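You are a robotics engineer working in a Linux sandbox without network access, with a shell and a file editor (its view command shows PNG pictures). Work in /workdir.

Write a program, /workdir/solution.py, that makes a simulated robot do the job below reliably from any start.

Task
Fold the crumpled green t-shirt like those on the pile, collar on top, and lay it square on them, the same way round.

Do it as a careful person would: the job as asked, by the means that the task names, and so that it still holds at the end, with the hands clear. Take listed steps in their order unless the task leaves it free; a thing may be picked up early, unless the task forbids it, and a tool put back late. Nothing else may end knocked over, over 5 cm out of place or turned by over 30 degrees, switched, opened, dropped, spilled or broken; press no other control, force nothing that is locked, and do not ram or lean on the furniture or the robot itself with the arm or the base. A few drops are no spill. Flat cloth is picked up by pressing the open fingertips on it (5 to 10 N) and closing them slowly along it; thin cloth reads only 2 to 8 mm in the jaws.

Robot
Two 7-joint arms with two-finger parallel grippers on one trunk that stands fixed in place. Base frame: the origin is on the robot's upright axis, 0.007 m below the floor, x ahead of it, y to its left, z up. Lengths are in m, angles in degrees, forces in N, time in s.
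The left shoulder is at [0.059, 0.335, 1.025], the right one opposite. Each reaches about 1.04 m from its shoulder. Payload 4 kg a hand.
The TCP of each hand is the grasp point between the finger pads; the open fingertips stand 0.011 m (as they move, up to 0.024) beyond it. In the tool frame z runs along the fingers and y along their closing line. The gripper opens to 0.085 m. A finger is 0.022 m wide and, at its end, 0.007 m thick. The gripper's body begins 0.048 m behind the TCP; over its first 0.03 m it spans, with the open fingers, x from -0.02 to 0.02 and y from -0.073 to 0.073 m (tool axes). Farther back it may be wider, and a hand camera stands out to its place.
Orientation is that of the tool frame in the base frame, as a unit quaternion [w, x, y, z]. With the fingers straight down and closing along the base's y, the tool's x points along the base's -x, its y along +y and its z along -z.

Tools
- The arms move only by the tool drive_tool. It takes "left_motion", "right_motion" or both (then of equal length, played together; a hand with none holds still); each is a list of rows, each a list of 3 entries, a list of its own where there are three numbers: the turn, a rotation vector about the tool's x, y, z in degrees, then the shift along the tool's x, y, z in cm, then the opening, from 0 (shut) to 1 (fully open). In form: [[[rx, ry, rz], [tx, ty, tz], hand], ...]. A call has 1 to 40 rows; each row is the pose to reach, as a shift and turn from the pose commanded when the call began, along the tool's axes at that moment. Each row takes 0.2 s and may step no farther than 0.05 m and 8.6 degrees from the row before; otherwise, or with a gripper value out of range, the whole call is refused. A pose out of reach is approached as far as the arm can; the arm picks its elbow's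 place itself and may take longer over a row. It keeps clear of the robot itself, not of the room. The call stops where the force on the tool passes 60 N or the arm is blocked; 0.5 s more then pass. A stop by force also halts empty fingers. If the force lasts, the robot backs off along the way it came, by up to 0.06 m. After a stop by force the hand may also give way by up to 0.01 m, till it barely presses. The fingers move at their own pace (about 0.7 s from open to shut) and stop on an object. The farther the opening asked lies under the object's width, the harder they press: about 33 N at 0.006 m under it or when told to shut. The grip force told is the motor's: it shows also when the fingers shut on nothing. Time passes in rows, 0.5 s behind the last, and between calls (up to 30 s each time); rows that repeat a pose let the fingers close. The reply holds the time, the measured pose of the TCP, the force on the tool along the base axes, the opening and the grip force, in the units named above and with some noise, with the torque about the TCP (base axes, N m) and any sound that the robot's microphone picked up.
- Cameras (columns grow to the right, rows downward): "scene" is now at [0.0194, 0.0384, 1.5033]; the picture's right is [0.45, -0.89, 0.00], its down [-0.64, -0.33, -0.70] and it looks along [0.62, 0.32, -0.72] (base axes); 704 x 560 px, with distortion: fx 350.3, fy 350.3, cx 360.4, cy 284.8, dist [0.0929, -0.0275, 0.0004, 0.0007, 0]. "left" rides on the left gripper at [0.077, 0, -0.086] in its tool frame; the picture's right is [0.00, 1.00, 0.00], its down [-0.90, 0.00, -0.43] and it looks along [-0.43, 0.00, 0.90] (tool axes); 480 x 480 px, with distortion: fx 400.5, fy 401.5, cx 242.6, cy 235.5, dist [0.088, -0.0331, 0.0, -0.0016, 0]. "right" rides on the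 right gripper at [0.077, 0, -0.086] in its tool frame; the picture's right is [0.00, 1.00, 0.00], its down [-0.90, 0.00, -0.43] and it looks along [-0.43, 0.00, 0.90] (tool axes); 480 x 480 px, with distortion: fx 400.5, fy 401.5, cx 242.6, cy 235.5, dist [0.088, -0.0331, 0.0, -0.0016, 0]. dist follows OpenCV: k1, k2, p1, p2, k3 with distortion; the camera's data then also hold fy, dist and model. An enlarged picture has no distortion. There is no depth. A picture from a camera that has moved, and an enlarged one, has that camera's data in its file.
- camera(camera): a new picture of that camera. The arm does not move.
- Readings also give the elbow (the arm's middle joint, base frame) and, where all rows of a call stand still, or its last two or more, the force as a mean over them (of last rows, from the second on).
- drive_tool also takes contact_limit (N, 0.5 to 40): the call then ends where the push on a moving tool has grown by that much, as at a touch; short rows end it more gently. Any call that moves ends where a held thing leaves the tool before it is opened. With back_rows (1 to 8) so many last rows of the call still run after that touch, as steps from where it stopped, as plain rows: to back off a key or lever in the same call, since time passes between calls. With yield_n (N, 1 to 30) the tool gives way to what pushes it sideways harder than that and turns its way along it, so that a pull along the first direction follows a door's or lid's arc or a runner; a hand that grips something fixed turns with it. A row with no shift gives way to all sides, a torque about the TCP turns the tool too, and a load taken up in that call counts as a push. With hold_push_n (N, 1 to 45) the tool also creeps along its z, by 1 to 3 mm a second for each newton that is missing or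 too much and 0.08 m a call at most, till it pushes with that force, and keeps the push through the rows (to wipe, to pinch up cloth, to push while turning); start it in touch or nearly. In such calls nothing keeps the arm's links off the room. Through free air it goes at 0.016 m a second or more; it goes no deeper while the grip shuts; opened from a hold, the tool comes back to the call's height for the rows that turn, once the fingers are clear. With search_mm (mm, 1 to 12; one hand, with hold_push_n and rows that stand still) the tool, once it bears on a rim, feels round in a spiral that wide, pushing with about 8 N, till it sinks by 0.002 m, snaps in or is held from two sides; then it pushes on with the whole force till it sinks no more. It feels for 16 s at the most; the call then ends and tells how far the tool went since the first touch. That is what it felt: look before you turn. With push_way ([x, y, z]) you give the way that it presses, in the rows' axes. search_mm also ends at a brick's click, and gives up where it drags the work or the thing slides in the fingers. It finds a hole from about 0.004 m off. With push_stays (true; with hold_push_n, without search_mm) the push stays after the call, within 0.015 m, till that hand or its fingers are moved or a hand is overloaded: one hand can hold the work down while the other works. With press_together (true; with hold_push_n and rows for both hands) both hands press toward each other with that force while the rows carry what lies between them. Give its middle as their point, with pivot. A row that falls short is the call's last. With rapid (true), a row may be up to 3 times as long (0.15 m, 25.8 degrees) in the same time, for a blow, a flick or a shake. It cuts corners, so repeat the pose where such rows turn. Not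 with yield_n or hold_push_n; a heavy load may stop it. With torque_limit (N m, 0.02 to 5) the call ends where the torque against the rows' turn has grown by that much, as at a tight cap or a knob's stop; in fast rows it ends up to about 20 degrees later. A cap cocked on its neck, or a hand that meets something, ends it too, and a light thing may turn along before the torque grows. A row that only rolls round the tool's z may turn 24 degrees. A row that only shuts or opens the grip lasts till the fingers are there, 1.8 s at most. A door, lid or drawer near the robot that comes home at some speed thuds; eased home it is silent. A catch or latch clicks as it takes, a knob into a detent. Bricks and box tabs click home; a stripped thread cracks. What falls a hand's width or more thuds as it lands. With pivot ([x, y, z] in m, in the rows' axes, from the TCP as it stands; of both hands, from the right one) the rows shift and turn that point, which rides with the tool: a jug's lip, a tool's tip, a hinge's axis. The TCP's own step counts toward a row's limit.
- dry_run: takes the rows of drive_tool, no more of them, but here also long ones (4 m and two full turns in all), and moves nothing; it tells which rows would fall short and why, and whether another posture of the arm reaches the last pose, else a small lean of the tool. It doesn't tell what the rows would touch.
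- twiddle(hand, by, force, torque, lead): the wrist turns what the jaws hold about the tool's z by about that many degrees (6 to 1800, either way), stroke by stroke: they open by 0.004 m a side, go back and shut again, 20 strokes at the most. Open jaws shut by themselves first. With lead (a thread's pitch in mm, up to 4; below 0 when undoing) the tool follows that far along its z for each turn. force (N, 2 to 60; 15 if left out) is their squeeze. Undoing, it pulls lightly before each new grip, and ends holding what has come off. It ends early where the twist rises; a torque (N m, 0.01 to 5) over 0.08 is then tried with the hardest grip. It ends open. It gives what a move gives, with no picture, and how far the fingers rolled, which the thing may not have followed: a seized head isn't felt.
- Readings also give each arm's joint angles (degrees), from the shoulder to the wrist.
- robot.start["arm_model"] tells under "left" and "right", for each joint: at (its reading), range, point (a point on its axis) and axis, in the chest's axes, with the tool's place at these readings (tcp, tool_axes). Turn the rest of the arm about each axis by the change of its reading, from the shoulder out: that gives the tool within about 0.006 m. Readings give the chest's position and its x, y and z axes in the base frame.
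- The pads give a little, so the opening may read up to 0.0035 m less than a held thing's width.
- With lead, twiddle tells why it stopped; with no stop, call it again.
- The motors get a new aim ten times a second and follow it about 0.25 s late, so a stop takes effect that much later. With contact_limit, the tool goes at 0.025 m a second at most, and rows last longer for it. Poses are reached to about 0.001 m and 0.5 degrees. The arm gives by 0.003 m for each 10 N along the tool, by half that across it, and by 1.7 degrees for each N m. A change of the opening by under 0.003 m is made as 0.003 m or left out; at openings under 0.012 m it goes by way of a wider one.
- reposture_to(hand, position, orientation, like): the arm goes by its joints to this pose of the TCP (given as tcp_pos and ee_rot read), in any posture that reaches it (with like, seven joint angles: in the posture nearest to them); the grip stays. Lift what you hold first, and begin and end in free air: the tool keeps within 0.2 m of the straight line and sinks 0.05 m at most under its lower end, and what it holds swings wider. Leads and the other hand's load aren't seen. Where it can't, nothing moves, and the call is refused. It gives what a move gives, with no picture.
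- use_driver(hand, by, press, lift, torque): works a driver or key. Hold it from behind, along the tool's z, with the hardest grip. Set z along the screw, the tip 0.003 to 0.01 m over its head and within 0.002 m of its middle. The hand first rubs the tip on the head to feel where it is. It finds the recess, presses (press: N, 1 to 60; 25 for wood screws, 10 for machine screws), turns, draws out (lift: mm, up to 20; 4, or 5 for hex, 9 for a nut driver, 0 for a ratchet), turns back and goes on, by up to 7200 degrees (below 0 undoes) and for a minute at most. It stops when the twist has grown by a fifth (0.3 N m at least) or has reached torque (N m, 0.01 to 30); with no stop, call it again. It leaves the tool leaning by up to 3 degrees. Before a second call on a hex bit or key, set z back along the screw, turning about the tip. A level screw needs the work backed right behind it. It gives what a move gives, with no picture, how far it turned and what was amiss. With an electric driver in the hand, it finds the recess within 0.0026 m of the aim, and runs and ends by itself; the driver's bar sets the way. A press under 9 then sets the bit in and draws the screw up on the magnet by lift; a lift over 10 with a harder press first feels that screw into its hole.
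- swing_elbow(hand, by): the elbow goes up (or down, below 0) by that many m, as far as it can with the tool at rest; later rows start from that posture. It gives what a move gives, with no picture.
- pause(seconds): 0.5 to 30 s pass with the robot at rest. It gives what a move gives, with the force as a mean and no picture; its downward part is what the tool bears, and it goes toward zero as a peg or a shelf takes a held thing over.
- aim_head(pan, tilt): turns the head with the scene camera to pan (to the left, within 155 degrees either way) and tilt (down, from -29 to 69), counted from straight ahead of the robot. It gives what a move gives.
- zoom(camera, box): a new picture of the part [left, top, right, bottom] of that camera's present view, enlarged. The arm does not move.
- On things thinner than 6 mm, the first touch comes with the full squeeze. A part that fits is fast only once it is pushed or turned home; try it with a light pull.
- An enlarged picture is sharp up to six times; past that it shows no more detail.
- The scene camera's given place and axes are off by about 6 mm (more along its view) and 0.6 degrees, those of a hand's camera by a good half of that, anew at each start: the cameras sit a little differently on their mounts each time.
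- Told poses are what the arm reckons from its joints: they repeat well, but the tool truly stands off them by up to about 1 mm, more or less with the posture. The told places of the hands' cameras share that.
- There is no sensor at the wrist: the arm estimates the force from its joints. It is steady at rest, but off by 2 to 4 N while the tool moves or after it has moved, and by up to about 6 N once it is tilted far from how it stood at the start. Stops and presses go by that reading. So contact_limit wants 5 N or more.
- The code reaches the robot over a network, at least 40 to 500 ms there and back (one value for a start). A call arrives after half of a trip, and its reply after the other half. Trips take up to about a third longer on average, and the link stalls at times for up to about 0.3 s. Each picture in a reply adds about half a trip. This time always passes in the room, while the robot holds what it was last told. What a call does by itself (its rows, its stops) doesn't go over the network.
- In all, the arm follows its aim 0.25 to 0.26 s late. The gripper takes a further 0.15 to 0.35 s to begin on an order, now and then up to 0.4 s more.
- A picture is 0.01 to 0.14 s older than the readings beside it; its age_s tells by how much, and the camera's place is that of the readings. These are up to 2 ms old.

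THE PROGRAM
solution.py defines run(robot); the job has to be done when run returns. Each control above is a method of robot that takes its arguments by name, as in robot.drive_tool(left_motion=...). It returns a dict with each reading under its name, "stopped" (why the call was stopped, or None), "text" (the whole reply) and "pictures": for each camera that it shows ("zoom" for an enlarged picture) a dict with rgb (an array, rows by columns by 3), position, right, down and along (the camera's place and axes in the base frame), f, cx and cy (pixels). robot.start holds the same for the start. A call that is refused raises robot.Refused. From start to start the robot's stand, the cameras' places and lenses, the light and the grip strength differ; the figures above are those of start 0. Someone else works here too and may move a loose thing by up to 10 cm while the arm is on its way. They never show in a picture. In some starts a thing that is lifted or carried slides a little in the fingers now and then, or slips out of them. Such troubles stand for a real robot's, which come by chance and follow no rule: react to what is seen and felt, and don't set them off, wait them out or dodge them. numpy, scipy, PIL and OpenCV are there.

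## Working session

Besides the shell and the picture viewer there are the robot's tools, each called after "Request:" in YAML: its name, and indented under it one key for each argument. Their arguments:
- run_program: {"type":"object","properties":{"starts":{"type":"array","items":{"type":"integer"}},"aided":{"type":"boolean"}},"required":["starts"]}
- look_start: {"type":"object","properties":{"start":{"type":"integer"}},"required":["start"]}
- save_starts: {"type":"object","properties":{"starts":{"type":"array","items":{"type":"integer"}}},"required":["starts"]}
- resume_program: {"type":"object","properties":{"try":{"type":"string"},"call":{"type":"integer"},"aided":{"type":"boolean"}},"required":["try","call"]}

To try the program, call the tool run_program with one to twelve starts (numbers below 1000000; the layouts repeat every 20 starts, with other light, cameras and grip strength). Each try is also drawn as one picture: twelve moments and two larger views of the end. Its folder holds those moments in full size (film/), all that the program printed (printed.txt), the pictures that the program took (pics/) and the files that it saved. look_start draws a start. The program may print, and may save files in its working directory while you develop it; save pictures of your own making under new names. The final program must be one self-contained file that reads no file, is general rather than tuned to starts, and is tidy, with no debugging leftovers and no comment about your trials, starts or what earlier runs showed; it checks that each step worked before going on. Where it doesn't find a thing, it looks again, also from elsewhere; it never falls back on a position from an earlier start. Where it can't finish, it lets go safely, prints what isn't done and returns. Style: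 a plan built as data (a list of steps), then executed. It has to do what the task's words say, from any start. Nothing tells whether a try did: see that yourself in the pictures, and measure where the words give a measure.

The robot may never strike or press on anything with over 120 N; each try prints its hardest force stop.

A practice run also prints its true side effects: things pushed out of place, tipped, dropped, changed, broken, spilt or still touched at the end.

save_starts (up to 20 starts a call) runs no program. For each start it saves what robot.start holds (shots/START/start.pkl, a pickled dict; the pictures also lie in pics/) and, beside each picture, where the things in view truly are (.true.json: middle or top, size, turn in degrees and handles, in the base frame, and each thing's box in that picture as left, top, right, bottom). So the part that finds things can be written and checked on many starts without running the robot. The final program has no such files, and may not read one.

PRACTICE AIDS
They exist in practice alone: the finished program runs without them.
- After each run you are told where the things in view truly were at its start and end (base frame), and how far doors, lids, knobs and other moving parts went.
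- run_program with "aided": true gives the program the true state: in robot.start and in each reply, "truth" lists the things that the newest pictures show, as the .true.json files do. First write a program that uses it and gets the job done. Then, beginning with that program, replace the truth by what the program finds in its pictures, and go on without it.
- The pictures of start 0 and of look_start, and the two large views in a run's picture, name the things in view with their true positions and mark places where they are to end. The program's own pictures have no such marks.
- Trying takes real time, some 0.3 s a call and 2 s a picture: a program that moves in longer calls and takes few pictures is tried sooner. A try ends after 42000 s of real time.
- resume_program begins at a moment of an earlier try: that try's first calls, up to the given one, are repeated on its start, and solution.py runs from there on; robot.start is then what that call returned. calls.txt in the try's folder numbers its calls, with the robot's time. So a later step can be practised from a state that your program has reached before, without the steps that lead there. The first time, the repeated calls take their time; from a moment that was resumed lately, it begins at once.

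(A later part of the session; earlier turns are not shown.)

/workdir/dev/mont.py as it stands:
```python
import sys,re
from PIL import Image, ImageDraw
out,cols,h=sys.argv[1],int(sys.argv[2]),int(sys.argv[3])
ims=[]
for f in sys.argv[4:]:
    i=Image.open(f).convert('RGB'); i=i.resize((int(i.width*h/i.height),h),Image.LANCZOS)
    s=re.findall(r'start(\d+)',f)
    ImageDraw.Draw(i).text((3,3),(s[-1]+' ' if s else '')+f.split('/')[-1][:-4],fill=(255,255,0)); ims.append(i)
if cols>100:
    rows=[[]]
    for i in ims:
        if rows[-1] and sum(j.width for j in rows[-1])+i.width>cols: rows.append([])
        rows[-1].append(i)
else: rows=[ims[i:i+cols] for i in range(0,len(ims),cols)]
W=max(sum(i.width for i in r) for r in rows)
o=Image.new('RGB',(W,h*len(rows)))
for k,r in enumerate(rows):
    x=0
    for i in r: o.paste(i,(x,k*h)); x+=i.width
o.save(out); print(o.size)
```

```bash
cd /workdir; sed -n 1460,1948p solution.py
```

```text
    tops = []
    for flip, tip in zip(flips, tips):
        spots = [hold_spot(sight, frame, UPPER_SLEEVE, flip), hold_spot(sight, frame, SHOULDER, flip), tip]
        tops.append(spots[np.argmin([spot.miss + extra for spot, extra in zip(spots, (0.0, 0.006, 0.008))])])
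    return [("top", tops, 0.0), ("hem", hems, 0.045)] + [("side", pair, 0.025) for pair in zip(tips, hems)]


def spreading_lays(planner, kind, spots, face_up):
    """Ways to lay the shirt out face up from a hold, so that each hand can then take its own side of the waist."""
    pair = np.array([spot.place for spot in spots]) * (1.0 if face_up else MIRROR)
    along = unit(pair[0] - pair[1])
    trail = turned(along, 90.0) * np.sign(turned(along, 90.0) @ (MIDDLE - pair[0]))
    span = min(norm(pair[0] - pair[1]) - 0.006, norm(spots[0].xy - spots[1].xy) + 0.02 * (kind != "hem"))
    held = pair.mean(0) + np.outer([0.5, -0.5], along * span)
    depth = (SHIRT.loop - held[0]) @ trail
    cover = hull(SHIRT.loop[(depth > -0.03) & (depth <= depth.max() - 0.03 * (kind == "side"))])
    tilts = ((0.0, 0),) if face_up else ((40.0, 0), (0.0, 20 if kind == "top" else 60))
    waist = both_sides(WAIST)

    def fits(frame):
        return skew(frame.world(waist)) < 110 and bool(planner.grips(frame.world(waist), ROUGHLY, orders=[HANDS]))

    return [Lay(drape_way(held, trail, depth.max(), drag, 0.011 if face_up else 0.018), cover, DRAPE, tilt,
                lambda frames, cost=cost + more: cost + planner.grip_costs(frames.each(waist), ROUGHLY), fits)
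            for drag, cost in ((0.05, 0), (-0.01, 25)) for tilt, more in tilts]


def diagonal_lays(planner, span):
    """Ways to lay the shirt out from two far corners, so that both sleeves can then be reached."""
    def lay(way):
        sleeves = np.array([[[0.04, 0.2], [0.27, -0.09]], [[0.27, 0.09], [0.04, -0.2]]]) * [way, 1]
        return Lay(drape_way(both_sides(np.array([0.0, span / 2])), np.array([way, 0.0]), 0.28, 0.03),
                   both_sides(np.array([-0.02 * way, 0.25]), np.array([0.29 * way, 0.12])), DRAPE, 0.0,
                   lambda frames: sum(planner.grip_costs(frames.each(pair), ANY_WAY) for pair in sleeves))

    return [lay(1.0), lay(-1.0)]


def body_lies_flat(sight, frame):
    """Whether the waist can be pinched at both sides with nothing else caught, and the hem tells where it is."""
    def gap(points):
        return [sight.gaps(frame.world(np.array(points) * flip)).mean() for flip in (1.0, MIRROR)]

    sides = gap([[x, 0.154] for x in (-0.235, -0.25, -0.27)])
    hem = gap([[HEM[0], y] for y in (0.03, 0.07, 0.11)])
    top = sight.covers(frame.world(both_sides(np.array([-0.118, 0.13]), np.array([-0.118, 0.05]))))
    return max(sides) < 0.016 and min(hem) < 0.012 and max(hem) < 0.035 and bool(top.all())


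def edge_from(loop, start, way):
    """The point at which a line from `start` leaves a loop; the start itself if it never meets it."""
    own = loop - start
    ahead = own[np.abs(own @ turned(way, 90.0)) < 0.01] @ way
    return start + np.multiply(way, np.median(ahead[ahead > ahead.max() - 0.03]) if len(ahead) else 0.0)


def onto_cloth(pose, inside):
    """Where a pinch at an edge aims if its fingers lean, and so touch with their heels, or shut across the edge."""
    inward = unit(inside - pose.tip[:2])
    across = abs(toward(pose.heading + 90.0) @ inward)
    return pose.tip[:2] + 0.008 * (across * inward + pose.lean / max(norm(pose.lean), 20.0))


def find_creases(sight, laid):
    """The lines by which the doubled shirt can be lifted with all its layers; `laid` is where it was meant to lie."""
    lettering = sight.lettering()
    if not shows_whole(lettering):
        raise Setback("the chest does not lie smooth on top")
    chest = sight.view.relevel(lettering.frame.centre, sight.z + CLOTH, sight.z + 3 * CLOTH)
    frame = Rect(chest, way_round(lettering.frame.angle, laid.angle), None)
    across = np.linspace(-0.1, 0.1, 9)
    thick, thin = sight.plumb_outline(0.008), sight.plumb_outline(0.004)
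    slope = np.polyfit(across, [edge_from(frame.local(thick), [0, y], [-1, 0])[0] for y in across], 1)[0]
    frame = frame._replace(angle=frame.angle - np.degrees(slope))
    frame = frame._replace(centre=frame.world(-CHEST))
    thick, thin = frame.local(thick), frame.local(thin)
    fold = np.array([edge_from(thick, [-0.1, y], [-1, 0])[0] for y in across])
    top = thin[np.abs(thin[:, 1]) < 0.1, 0].max()
    hem = {side: edge_from(thin, [-0.1, 0.125 * side], [1, 0])[0] for side in (1, -1)}
    if abs(np.degrees(slope)) > 11 or np.ptp(fold) > 0.022 or top > 0.016 or not 0.2 < top - fold.mean() < 0.24:
        raise Setback("the fold across the waist is not straight or not in the middle")
    if thin[:, 1].min() > -0.17 or thin[:, 1].max() < 0.17 or min(hem.values()) < -0.058:
        raise Setback("a sleeve or the hem lies folded in")
    creases, middle = [], (top + fold.mean()) / 2 - 0.001
    for side in (1, -1):
        if hem[side] > -0.04:
            y = CREASE[0, 1] * side
            spots = np.array([[min(CREASE[0, 0], hem[side] - 0.028), y],
                              edge_from(thick, [-0.1, y], [-1, 0]) + [0.013, 0]])
            creases.append(Crease(frame.world(spots), spots[:, 0] - middle, side))
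    if not creases:
        raise Setback("the hem does not reach up to the shoulders")
    return creases


class LastFold:
    """Plans the fold onto the pile. The pile is slid to a station for it, where both hands can work over it."""

    def __init__(self, bench, home):
        self.planner, self.home, self.height = bench.planner, home, bench.pile_top - bench.z
        side = np.sign(home.local(bench.table.centre)[1])
        self.stations = []
        for far in np.arange(0.0, 0.46, 0.05):
            options = [home._replace(centre=home.world([slant * far, side * far]))
                       for slant in np.linspace(-0.16, 0.16, 9)]
            self.stations.append(min(options, key=lambda pile: norm(pile.centre)
                                     + 3 * max(0.035 - bench.table.depth(pile.corners()).min(), 0)))

    def lay(self, along, side):
        """Lays the hanging shirt down in three: the far sleeve first, back to the far crease, and over again."""
        near, far = self.home.half[1] - 0.014, -self.home.half[1]
        stages = [(far + y, z, lead) for y, z, lead in FAR_FOLD] + [(near - 0.02, 0.025, 0), (near, 0.012, 0)]
        way = [[[along[0] + 0.001, y * side, self.height + z], [along[1] - 0.001, (y - lead) * side, self.height + z]]
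               for y, z, lead in stages]
        return Lay(np.array(way), None, 0.07, 25.0)

    def room(self, station, cloth):
        """How far points of the shirt keep from the pile on its way to a station."""
        passage = Rect((self.home.centre + station.centre) / 2, self.home.angle,
                       self.home.half + np.abs(self.home.local(station.centre)) / 2)
        return -passage.depth(cloth).max(-1) - 0.025

    def twist(self, legs, side, pile):
        """By how much the fingers have to lean otherwise than is best for the cloth."""
        return sum(norm(legs[-1][hand].lean - turned([0.0, -25.0 * side], pile.angle)) + norm(legs[-4][hand].lean) / 2
                   for hand in HANDS) + 60 * norm(pile.centre - self.home.centre)

    @cached_property
    def twists(self):
        """The twist at each station, for each crease and each way of sharing it between the hands."""
        def twist(side, order, pile):
            headings = [way_round(pile.angle, azimuth(hand, pile.centre)) for hand in order]
            legs = self.planner(pile).lay_legs(order, headings, self.lay(CREASE[:, 0] - CHEST[0], side), pile)
            return self.twist(legs, side, pile) if legs else OUT_OF_REACH

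        return {(side, order): np.array([twist(side, order, pile) for pile in self.stations])
                for side, order in product((1, -1), (HANDS, HANDS[::-1]))}

    def costs(self, frames):
        """Roughly how awkward the fold is if the doubled shirt lies in each of many frames."""
        room = np.stack([self.room(station, frames.each(DOUBLED)) for station in self.stations], -1)
        cramped = 8000 * np.maximum(0.02 - room, 0)
        return 0.1 * np.abs(wrap(frames.angle - self.home.angle)) + np.min(
            [(cramped + twists).min(-1)
             + self.planner().grip_costs(frames.each(CREASE[::int(SIDE[order[0]])] * [1, side]), SQUARELY) / 2
             for (side, order), twists in self.twists.items()], 0)

    def fits(self, frame):
        creases = [Crease(frame.world(CREASE * [1, side]), CREASE[:, 0] - CHEST[0], side) for side in (1, -1)]
        return self.best_station(creases, frame.world(DOUBLED), 1) is not None

    def best_station(self, creases, cloth, choices=3):
        free = [station for station in self.stations if self.room(station, cloth) > 0][-choices:]
        options = [self.carry(creases, station) for station in free]
        _, plan = min(options, key=lambda option: option[0], default=(0, None))
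        return plan and plan.frame

    def carry(self, creases, pile):
        """The cost and the carry that fold the shirt onto a pile best; the carry is None if the arms can't."""
        planner, options = self.planner(pile), [(np.inf, None)]
        for crease in creases:
            lay = self.lay(crease.along, crease.side)
            rise = at(0.08 * turned(unit(crease.spots[0] - crease.spots[1]), -90.0 * crease.side), 0.37)
            for grip in planner.grips(crease.spots, SQUARELY):
                legs = planner.legs(grip, rise, lay, pile)
                if legs:
                    options.append((self.twist(legs, crease.side, pile) + grip.cost / 2, Carry(grip, legs, pile, lay)))
        return min(options, key=lambda option: option[0])


# ---------------------------------------------------------------- the job

class Job:
    """The steps of the job. Each one checks its own result and raises Setback if it is not good."""

    def __init__(self, robot):
        self.bench = Bench(robot)
        self.sight = None  # the newest look at the shirt
        self.frame = None  # where its pattern is thought to lie
        self.face_up = False
        self.on_pile = False
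        self.home = None  # where the pile belongs
        self.pile_disturbed = False
        self.bare = self.loaded = None  # scans of the pile without the shirt and with it
        self.inspections = 0

    def survey(self):
        self.bench.survey()
        self.home = self.bench.pile

    # -- making room

    def check_pile(self):
        """Looks at the pile. If the robot has not disturbed it, it belongs where it is now."""
        bench = self.bench
        bench.find_pile(bench.pile.centre, FOLDED_HEIGHT * self.on_pile)
        if not self.pile_disturbed and norm(bench.pile.centre - self.home.centre) > 0.025:
            self.home = bench.pile

    def clear_pile(self):
        """Takes the shirt off the pile if it lies on it or against it, and sees that the pile is in its place."""
        bench = self.bench
        with suppress(Setback):
            bench.find_pile(bench.pile.centre, FOLDED_HEIGHT * self.on_pile)
        sight = None if self.on_pile else bench.search_table()
        if sight is None and not self.on_pile and np.percentile(bench.scan_pile().heights, 75) < bench.pile_top:
            raise Setback("the shirt is neither on the table nor on the pile")
        if sight is None or sight.gaps(resample(bench.pile_shadow(sight.view), 0.005)).min() < 0.004:
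            if sight is None:
                spot, z, thickness = bench.pile.world([0.07, 0.04]), bench.pile_top, 0.02
            else:
                spot = sight.inward(sight.outline[np.argmax(bench.planner().room(sight.outline))], 0.02)
                z, thickness = bench.z, 0.005
            hand = max(HANDS, key=lambda hand: norm(bench.planner().lane(hand).end - bench.pile.centre)
                       - (lean_needed(hand, spot, z) > STEEPEST))
            self.pile_disturbed, self.on_pile, self.frame, self.face_up = True, False, None, False
            bench.pinch({hand: easy_pose(hand, spot, z)}, bench.pile.centre, thickness)
            bench.set_aside(hand)
        self.check_pile()
        self.push_home()

    def pile_within(self, distance):
        pile = self.bench.pile
        return norm(pile.centre - self.home.centre) < distance and abs(wrap(pile.angle - self.home.angle)) < 20

    def push_home(self):
        for _ in range(10 * self.pile_disturbed):
            if self.pile_within(0.018) or not self.bench.push_pile(self.home, FOLDED_HEIGHT * self.on_pile):
                break

    def return_pile(self):
        self.check_pile()
        self.push_home()
        if not self.pile_within(0.04):
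            raise GiveUp("the pile does not go back to its place")

    # -- spreading

    def spread(self):
        """Lifts and lays the shirt by better and better holds till its body lies flat, face up."""
        self.sight, used = self.bench.look(self.bench.table.corners()), []
        for turn in range(10):
            if turn:
                with suppress(Setback):
                    self.check_pile()
            sight = self.sight
            match = SHIRT.find(sight.outline, self.frame)
            self.judge_face(match.frame)
            self.frame = SHIRT.near(sight.outline, match.frame, np.array([-0.35, 0.0]), 0.13)
            known = match.score > 0.45 and signed_area(sight.outline) > 0.45 * signed_area(PATTERN)
            if turn and self.face_up and body_lies_flat(sight, self.frame):
                # Front and back lie evenly on each other only when it was last hung from the shoulders.
                if used[-1:] == ["top"] or used.count("top") > 1 or not self.lay_out(match.frame, used, ["top"]):
                    return
            elif not (known and len(used) < 4 and self.lay_out(match.frame, used)):
                self.open_up(*(self.known_corner(match.frame) if known else self.any_corner()))
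                used = []
        raise Setback("the shirt does not come to lie flat")

    def judge_face(self, frame):
        """The print shows on the front. Where the top is flopped over, what was thought before still holds."""
        lettering = self.sight.lettering()
        if lettering.area > 9e-4 or (lettering.area > 4e-4 and self.sight.gaps(lettering.frame.centre) > 0.03):
            self.face_up = True
        elif self.sight.covers(frame.world(both_sides(NECK - [0.03, 0.0]))).all():
            self.face_up = False

    def can_pinch(self, hand, xy):
        bench = self.bench
        return (lean_needed(hand, xy, bench.z, most=STEEPEST) < OUT_OF_REACH) & (bench.planner().room(xy) > 0.005)

    def trailing_hands(self):
        """The hands that have a good lane on this table, the right one first."""
        costs = {hand: self.bench.planner().lane(hand).cost for hand in HANDS[::-1]}
        return [hand for hand, cost in costs.items() if cost < min(costs.values()) + 50]

    def any_corner(self):
        """A spot at a point that stands out from the heap, and the hand that takes it."""
        sight, hands = self.sight, self.trailing_hands()
        facing = np.sum(normals(sight.outline, 8) * unit(sight.view.eye[:2] - sight.outline), -1)
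        able = np.array([self.can_pinch(hand, sight.outline) for hand in hands])
        best = np.argmax(sight.bulges() + 0.02 * np.minimum(facing, 0) + able.any(0))
        return sight.inward(sight.outline[best], 0.015), hands[np.argmax(able[:, best])]

    def known_corner(self, frame):
        """The same for the clearest corner of the pattern, and whether it is on that hand's own side (1 or -1).

        With each hand on its own side, the shirt comes to lie the same way round as the pile."""
        options = []
        for hold, side, hand in product((SLEEVE_TIP, HEM_CORNER), (1, -1), self.trailing_hands()):
            spot = hold_spot(self.sight, frame, hold, np.array([1, side]))
            own_side = side * SIDE[hand] * (1 if self.face_up else -1)
            if spot.miss < 0.04 and self.can_pinch(hand, spot.xy):
                options.append((spot.miss - 0.02 * own_side, spot.xy, hand, own_side))
        return min(options, key=lambda option: option[0])[1:] if options else self.any_corner()

    def open_up(self, spot, hand, own_side=0):
        """Takes the shirt by its farthest point again and again till two far corners are held, and lays it out."""
        bench, sight, arms, before = self.bench, self.sight, self.bench.arms, None
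        for long_enough in np.arange(0.45, 0.395, -0.01):
            away = before and 0.035 * unit(arms.pose[before].tip[:2] - spot)
            if before == hand:
                bench.let_go(before, away=away)
            bench.pinch({hand: easy_pose(hand, spot, bench.z)}, sight.outline.mean(0))
            if before == OTHER[hand]:
                bench.let_go(before, away=away)
                bench.park(before)
            lane = bench.trail(hand, shakes=3)
            sight = bench.look(np.vstack([end + 0.1 * toward(np.arange(0.0, 360, 45)) for end in lane]))
            lengths = norm(sight.plumb_outline(0.005) - arms.pose[hand].tip[:2])
            handy = self.can_pinch(OTHER[hand], sight.outline)
            foot = np.argmax(lengths + 2 * sight.bulges() + 0.1 * handy - (lengths < lengths.max() - 0.04))
            spot = sight.inward(sight.plumb_outline(0.005)[foot], 0.015)
            if arms.width(hand) < 0.0008 or lengths.max() > 0.53:
                raise Setback("the shirt has slipped out of the fingers")
            if own_side >= 0 and handy[foot] and lengths.max() > long_enough - 0.02 * own_side:
                break
            before = hand
            if own_side >= 0 and handy[foot] and OTHER[hand] in self.trailing_hands():
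                hand = OTHER[hand]
            else:
                own_side = -own_side
        else:
            raise Setback("the shirt does not shake out to its full length")
        grip = Grip(0.0, HANDS, {hand: arms.pose[hand], OTHER[hand]: easy_pose(OTHER[hand], spot, bench.z)})
        planner = bench.planner()
        lays = diagonal_lays(planner, norm(at(spot, bench.z) - arms.pose[hand].tip) + 0.004)
        if not self.carry(sight, planner.carry([grip], 0.15 * UP, lays)):
            raise Setback("the hands cannot lay the shirt out from there")
        self.frame, self.face_up = None, False

    def lay_out(self, frame, used, kinds=("top", "side", "hem")):
        """Lays the shirt out anew by the hold that lies most open; tells whether there was one."""
        sight, planner = self.sight, self.bench.planner()
        choices = [(sum(spot.miss for spot in spots) + extra + 0.025 * used.count(kind), kind, spots)
                   for kind, spots, extra in hold_choices(sight, frame) if kind in kinds]
        for cost, kind, spots in sorted(choices, key=lambda choice: choice[0]):
            if cost > 0.2:
                break
            pair = np.array([spot.xy for spot in spots])
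            rise = at(0.5 * (sight.outline.mean(0) - pair.mean(0)), 0.25)
            if self.carry(sight, planner.carry(planner.grips(pair, ANY_WAY, 0.03), rise,
                                               spreading_lays(planner, kind, spots, self.face_up))):
                used.append(kind)
                self.face_up = True
                return True
        return False

    def carry(self, sight, plan, *pinch):
        """Runs a carry over the table, if there is one, and looks at the result."""
        if plan:
            self.bench.carry(sight, plan, *pinch)
            self.sight, self.frame = self.bench.look(plan.frame.world(plan.lay.cover)), plan.frame
        return bool(plan)

    # -- folding

    def fold_in_half(self):
        """Lifts the shirt by both sides of its waist and lays it down doubled, with the chest on top."""
        sight, planner, last = self.sight, self.bench.planner(), LastFold(self.bench, self.home)
        spots = np.zeros((2, 2))
        for k, side in enumerate((1, -1)):
            local = SHIRT.near(sight.outline, self.frame, np.array([-0.3, 0.15 * side]), 0.14)
            rim = edge_from(local.local(sight.outline), [-0.245, 0.0], [0, side])
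            spots[k] = local.world([WAIST[0], rim[1] - 0.014 * side])
        for grip in planner.grips(spots, ROUGHLY, WAIST_GAP)[:1]:
            spots = np.array([onto_cloth(grip.poses[hand], spots.mean(0)) for hand in grip.order])
        held = both_sides(np.array([WAIST[0] + WAIST_GAP / 2, min(norm(spots[0] - spots[1]) / 2 + 0.004, 0.143)]))
        lays = [Lay(drape_way(held, np.array([1.0, 0.0]), -held[0, 0] + 0.005, 0.03), DOUBLED * [1.0, 0.88], 0.12, tilt,
                    lambda frames, cost=cost: cost + last.costs(frames), last.fits)
                for tilt, cost in ((25.0, 0), (0.0, 60))]
        grips, rise = planner.grips(spots, ROUGHLY, WAIST_GAP), at(-0.1 * toward(self.frame.angle), 0.24)
        if not self.carry(sight, planner.carry(grips, rise, lays), 0.004, (TWO_LAYERS, TWO_LAYERS)):
            raise Setback("the hands cannot double the shirt where it lies")
        find_creases(self.sight, self.frame)

    def fetch_pile(self):
        bench = self.bench
        self.check_pile()
        station = LastFold(bench, self.home).best_station(find_creases(self.sight, self.frame), self.sight.outline)
        if station is None:
            raise Setback("the hands cannot take the shirt to the pile from where it lies")
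        for allowed in (0.025, 0.035, 0.045, 0.06):
            if norm(bench.pile.centre - station.centre) < allowed:
                return
            self.pile_disturbed = True
            bench.slide_pile(station)
        raise Setback("the pile does not follow the fingers")

    def measure_pile(self):
        """Scans the bare pile, so that the shirt can later be compared with it through the same camera."""
        self.bare = self.bench.scan_pile()
        if norm(self.bare.chest(-PRINT_SAG).centre - self.bench.top_shirt.centre) > 0.025:
            raise Setback("the pile is not where it was")

    def fold_onto_pile(self):
        """Lifts the doubled shirt along one crease, so that this side falls under, and folds it onto the pile."""
        bench = self.bench
        sight = bench.look(self.sight.outline)
        _, plan = LastFold(bench, self.home).carry(find_creases(sight, self.frame), bench.top_shirt)
        if plan is None:
            raise Setback("the hands cannot take the shirt to the pile from where it lies")
        bench.carry(sight, plan, 0.006, (FOUR_LAYERS, TWO_LAYERS))
        self.on_pile = True

    def thickness(self):
        """A map of how high the shirt stands on the pile."""
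        return self.loaded.heights - np.median(self.bare.heights) - PRINT_SAG

    def smooth(self):
        """Presses down the highest lumps of the folded shirt."""
        self.loaded = self.bench.scan_pile()
        thickness, places, lumps = self.thickness(), self.loaded.inner.points(), []
        while thickness.max() > LUMP and len(lumps) < 3:
            lumps.append(places.reshape(-1, 2)[np.argmax(cv2.GaussianBlur(thickness, (0, 0), 4))])
            thickness[norm(places - lumps[-1]) < 0.025] = LUMP - 0.004
        if lumps:
            self.bench.press_down(lumps)
            self.loaded = self.bench.scan_pile()

    def inspect(self):
        """Measures the folded shirt against the pile. At first, a fold that only just passes is done again too."""
        thickness = self.thickness()
        pile = self.bench.top_shirt._replace(centre=self.bare.chest(-PRINT_SAG).centre)
        chest, collar = self.loaded.chest(np.median(thickness)), self.loaded.collar(np.median(thickness))
        (_, bare), (edges, tips) = self.bare.extent(pile), self.loaded.extent(pile)
        overhang = (tips - np.tile(pile.half + PILE_RIM, 2)) * (tips > bare + 0.005)
        limits = [
            ("something sticks out from the folded shirt", tips - edges, 0.015),
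            ("the shirt hangs over the pile's edge", overhang, 0.015),
            ("the shirt is larger than those on the pile", overhang[:2] + overhang[2:], 0.02),
            ("the shirt lies off the pile's middle", np.abs(pile.local(chest.centre)), 0.025),
            ("the shirt lies askew on the pile", abs(wrap(chest.angle - pile.angle, 180.0)), 11.0),
            ("the collar is not in the middle", abs(pile.local(collar)[1] - (edges[1] - edges[3]) / 2), 0.025),
            ("the shirt does not lie flat on the pile", thickness, THICKEST),
        ]
        self.inspections += 1
        for fault, measured, limit in limits:
            if np.max(measured) > limit * (0.9 if self.inspections <= 2 else 1.0):
                raise Setback(fault)

    def wind_up(self):
        """Leaves the place safe and in order when the job cannot be finished."""
        self.bench.free_hands()
        if self.pile_disturbed:
            self.return_pile()


# again: the step from which the work is taken up after a setback. until: the robot's time after which it no longer is.
Step = namedtuple("Step", "goal action again until", defaults=(2200.0,))
PLAN = [
    Step("find the shirt and the pile", Job.survey, Job.survey),
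    Step("have the shirt lie clear of the pile", Job.clear_pile, Job.clear_pile),
    Step("spread the shirt face up", Job.spread, Job.clear_pile),
    Step("fold its lower half under", Job.fold_in_half, Job.clear_pile),
    Step("slide the pile to where both hands reach", Job.fetch_pile, Job.clear_pile),
    Step("measure the pile from above", Job.measure_pile, Job.fetch_pile),
    Step("fold the sides under and lay it on the pile", Job.fold_onto_pile, Job.clear_pile),
    Step("smooth it down", Job.smooth, Job.clear_pile, until=1600.0),
    Step("have it lie neat and square on the pile", Job.inspect, Job.clear_pile, until=1600.0),
    Step("push the pile back to its place", Job.return_pile, Job.return_pile, until=np.inf),
]
MOST_SETBACKS = 16


def run(robot):
    # A picture in which nothing can be measured raises a ValueError or an IndexError.
    troubles = (Setback, robot.Refused, ValueError, IndexError)
    job, done, setbacks = Job(robot), 0, 0
    try:
        while done < len(PLAN):
            step = PLAN[done]
            try:
                step.action(job)
                done += 1
            except troubles as trouble:
                setbacks += 1
                if setbacks > MOST_SETBACKS or job.bench.arms.state["clock"] > step.until:
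                    raise GiveUp(str(trouble)) from trouble
                print(f"Trying again, since {trouble}.")
                with suppress(*troubles):
                    job.bench.free_hands()
                done = [other.action for other in PLAN].index(step.again)
    except GiveUp as reason:
        with suppress(GiveUp, *troubles):
            job.wind_up()
        print(f"Stopped, since {reason}. Not done: " + "; ".join(step.goal for step in PLAN[done:]) + ".")
    else:
        print("The shirt lies folded on the pile.")
```

```bash
cd /workdir; fs=""; for d in runs/023_*; do f=$(ls $d/pics/*_right.png $d/pics/*_left.png | sort -V | tail -2 | head -1); fs="$fs $f"; done; echo $fs; python dev/mont.py /tmp/m023b.png 4 480 $fs
```

```text
runs/023_start6100/pics/177_right.png runs/023_start6101/pics/131_right.png runs/023_start6102/pics/282_right.png runs/023_start6103/pics/119_right.png runs/023_start6104/pics/134_left.png runs/023_start6105/pics/133_right.png runs/023_start6106/pics/274_left.png runs/023_start6107/pics/128_right.png runs/023_start6108/pics/239_left.png runs/023_start6109/pics/156_right.png runs/023_start6115/pics/144_left.png runs/023_start6119/pics/301_right.png
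(1920, 1440)
```

View /tmp/m023b.png

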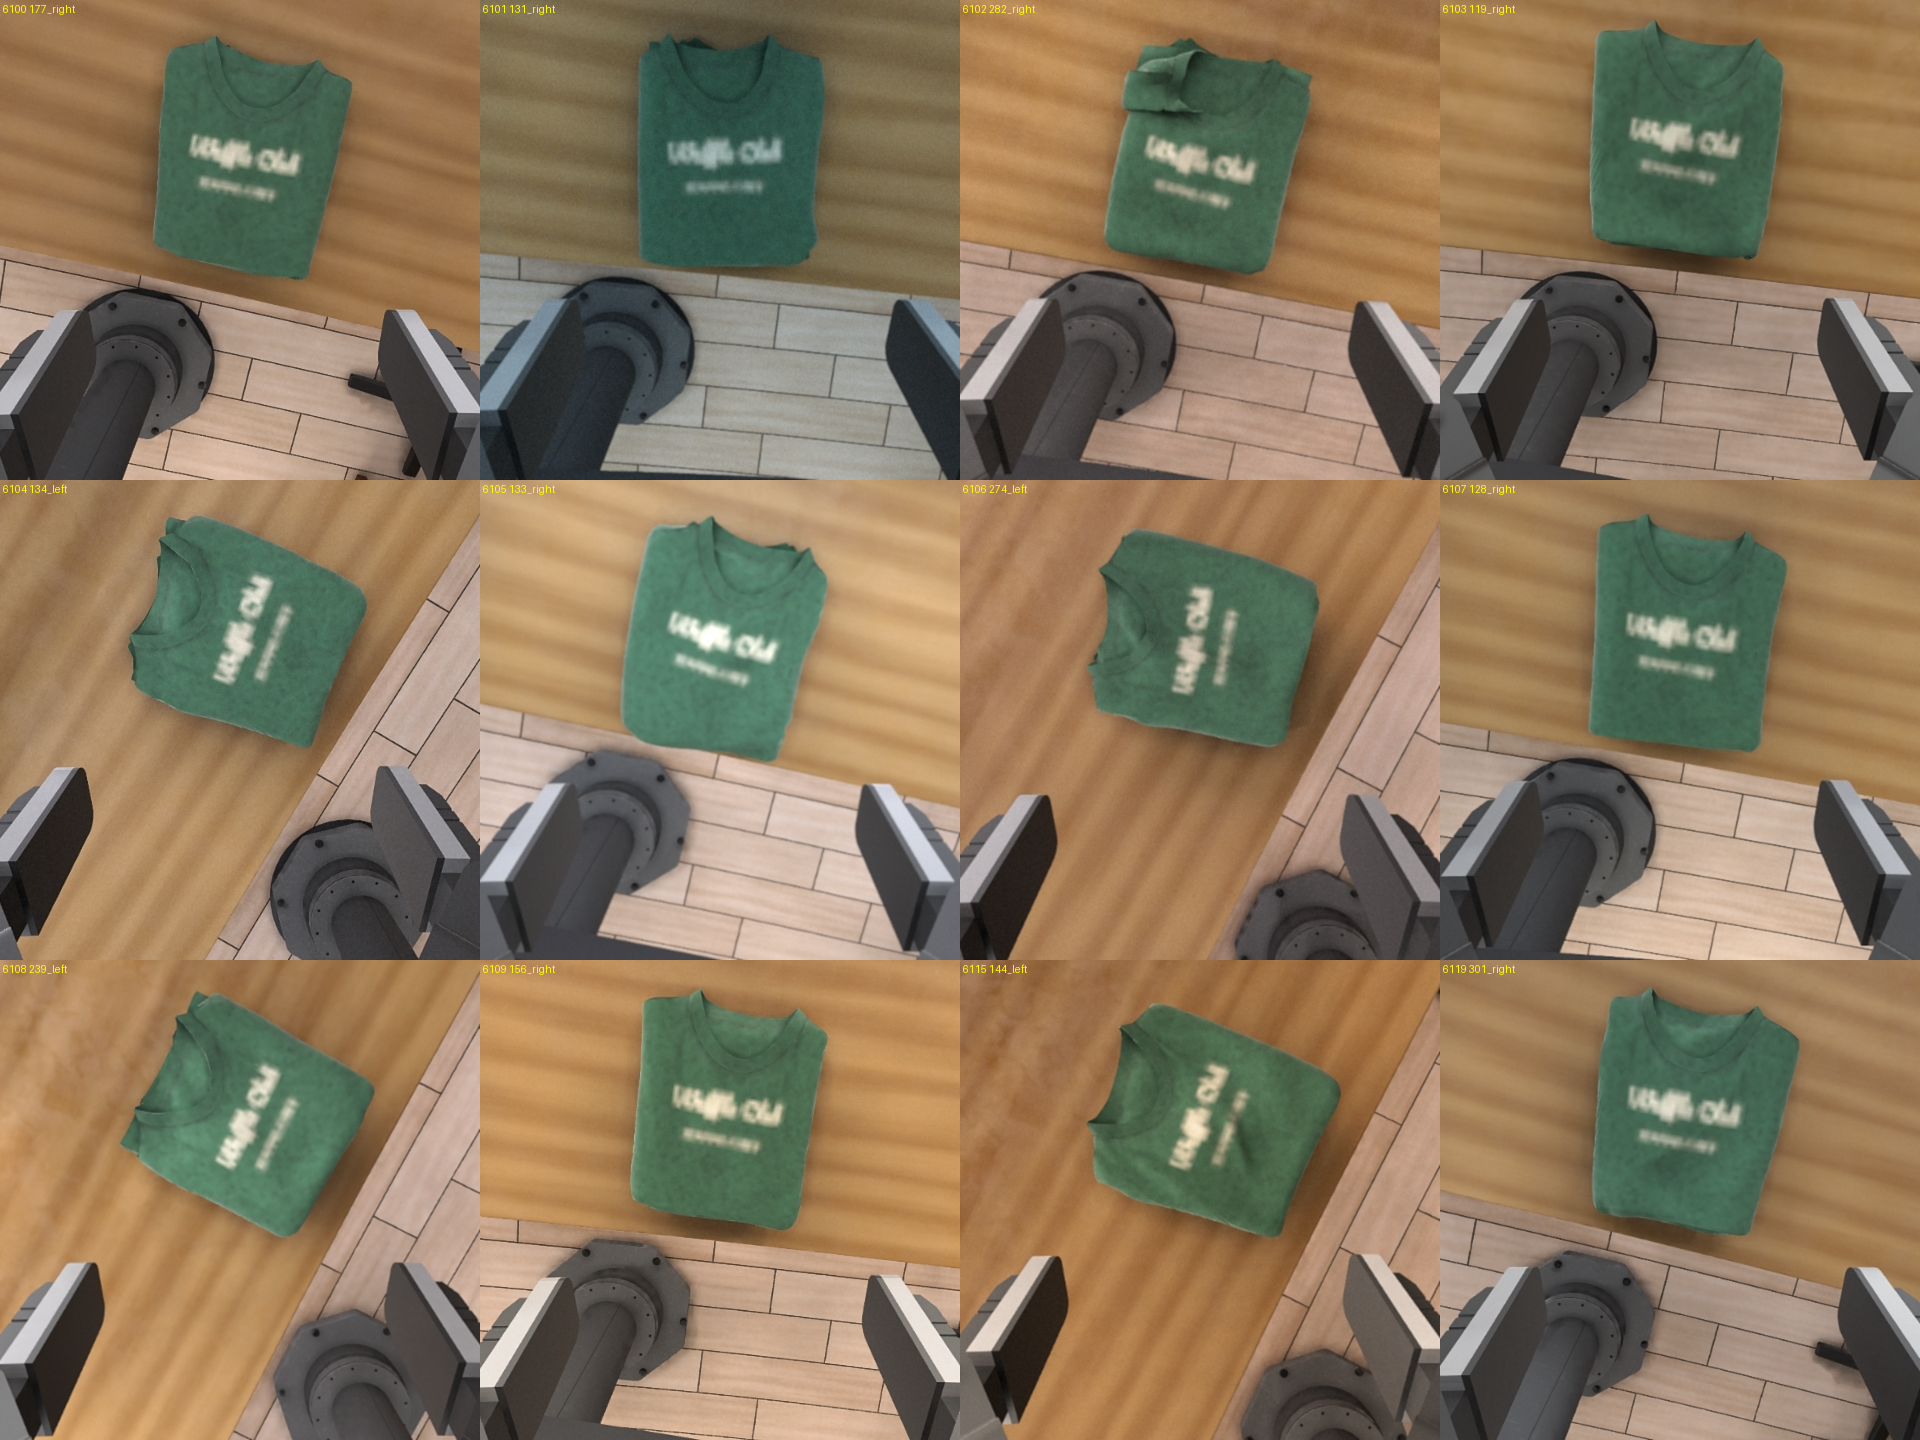

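```bash
cd /workdir/runs/023_start6102/pics; python ../../../dev/mont.py /tmp/a.png 4 450 211_zoom.png 220_zoom.png 230_zoom.png 248_zoom.png 260_right.png 262_right.png 282_right.png 286_zoom.png
```

```text
(2248, 900)
```

View /tmp/a.png

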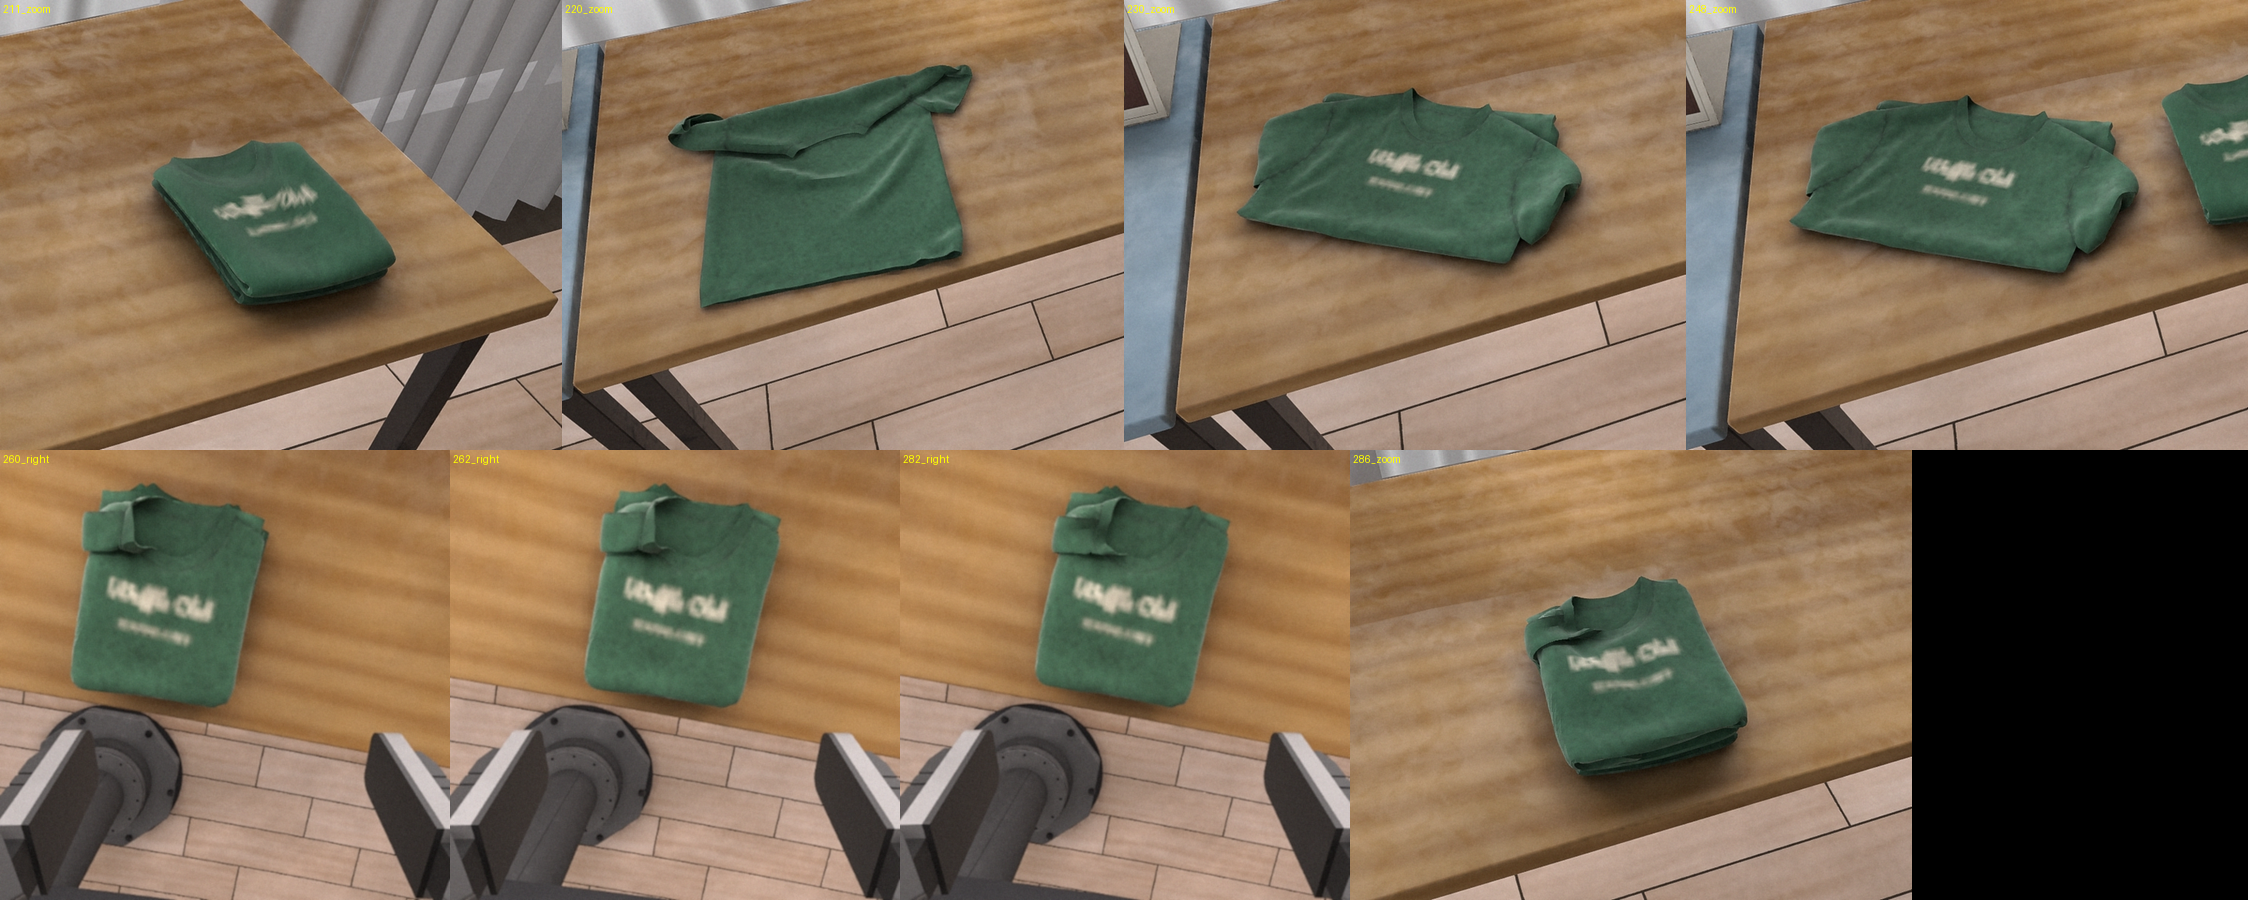

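```bash
cd /workdir/runs/023_start6106; python ../../dev/mont.py /tmp/b.png 2000 200 $(ls pics/*_zoom.png | sort -V); head -c 600 calls.txt; cd /workdir/dev; cat b.sh final.sh ft.sh ed.py; cat D.py L.py | head -80
```

```text
(2000, 1600)
1 7.9 s reposture_to
2 15.1 s reposture_to
3 15.2 s camera
4 18.6 s drive_tool
5 21.3 s drive_tool
6 22.4 s drive_tool
7 25.1 s drive_tool
8 26.2 s drive_tool
9 26.3 s zoom
10 26.4 s zoom
11 30.2 s drive_tool
12 30.3 s zoom
13 34.2 s drive_tool
14 36.9 s drive_tool
15 38.0 s drive_tool
16 42.0 s drive_tool
17 42.1 s zoom
18 42.6 s zoom
19 43.0 s zoom
20 43.1 s zoom
21 43.5 s zoom
22 47.4 s drive_tool
23 48.6 s drive_tool
24 50.3 s drive_tool
25 59.8 s drive_tool
26 59.8 s zoom
27 63.1 s drive_tool
28 65.3 s drive_tool
29 66.7 s drive_tool
30 69.0 s drive_tool
31 77.7 s drive_tool
32 78.6 s dricd /workdir/dev; cat p[0-9]*.py dbg.py "$@" > ../solution.py
cd /workdir/dev; cat p[0-9]*.py | grep -v '# dbg' > ../solution.py
export OMP_NUM_THREADS=1
FS=${FS:-"1 3"}
for F in $FS; do FLIP=$F python fake.py "$@" > /tmp/ft$F.txt & done; wait
for F in $FS; do grep -v "^The shirt lies\|clock" /tmp/ft$F.txt | cut -c1-60 | tr '\n' ' '; echo; for n in "$@"; do echo -n "$n: "; cat /tmp/fake${F}_start$n/log.txt | awk '$1=="hold"{printf "<%s ",$2}$1=="SETBACK"{printf "SB "}$1=="at"{printf "@%s | ",$2}$1=="plan"&&$2=="time"{printf "t%.0f ",$3;next}$1=="plan"{printf "#%s c%s sk%d g%s T%d ",$2,$4,$6,$NF,$(NF-2)}$1=="last"{l=sprintf("LF c%s g%s sw%s T%s s%s",$4,$6,$8,$10,$12)}$1=="STEP"&&$2=="have"&&$3=="it"{printf "%s %s ",l,p}$1=="pile"{p=$NF}$1=="push"{printf "push %.0f %s short %.3f ",$2,$3,$NF}' | cut -c1-300; echo; done | grep .; done
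def sub(f,a,b):
    s=open(f).read(); assert s.count(a)==1,(f,s.count(a),a); open(f,'w').write(s.replace(a,b))
def between(f,a,b,new):
    s=open(f).read(); i=s.index(a); j=s.index(b,i); open(f,'w').write(s[:i]+new+s[j:])
from L import *
def sights(pat):
    for f in sorted(glob.glob('/workdir/runs/'+pat+'/k*_look.pkl'), key=lambda f:(f.split('/')[-2],f)):
        d=os.path.dirname(f); B=pickle.load(open(glob.glob(d+'/k*_bench.pkl')[0],'rb'))
        pic,fix,area,z,tr=pickle.load(open(f,'rb'))[:5]
        b=Bench.__new__(Bench); b.z=z; b.pile=Rect(*B['pile']); b.pile_top=B['pile_top']; b.table=Rect(*B['table']); b.fix=fix
        view,grid=View(pic,fix),Grid(Rect(*area),0.0015); image=view.from_above(grid,z+0.004)
        m=patches(green_mask(image)&~grid.filled(b.pile_shadow(view)),0.01/grid.cell**2)[0]
        yield d.split('/')[-1]+':'+f.split('/')[-1][1:4], b, Sight(view,grid,image,m,grid.outline(m)), tr.get('shirt')
import pickle,glob,sys,re,os
_src=''.join(open('/workdir/dev/'+f).read() for f in sorted(os.listdir('/workdir/dev')) if re.match(r'p\d.*\.py$',f))
exec(compile(_src,'parts','exec'))
np.set_printoptions(precision=3,suppress=True,linewidth=200)
def save(f,im): cv2.imwrite(f,np.ascontiguousarray(im[...,::-1]) if im.ndim==3 else im)
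def tile(ims,cols):
    h=max(i.shape[0] for i in ims); w=max(i.shape[1] for i in ims)
    o=np.zeros((h*((len(ims)+cols-1)//cols),w*cols,3),np.uint8)
    for k,i in enumerate(ims): o[k//cols*h:k//cols*h+i.shape[0],k%cols*w:k%cols*w+i.shape[1]]=i
    return o
def LOG(*a):
    if os.environ.get('V'): print('   ',*a)
def SHOW(*a,**k): pass
DUMP=LASTFOLD=OWN=SHOW
TRUTH={}
```

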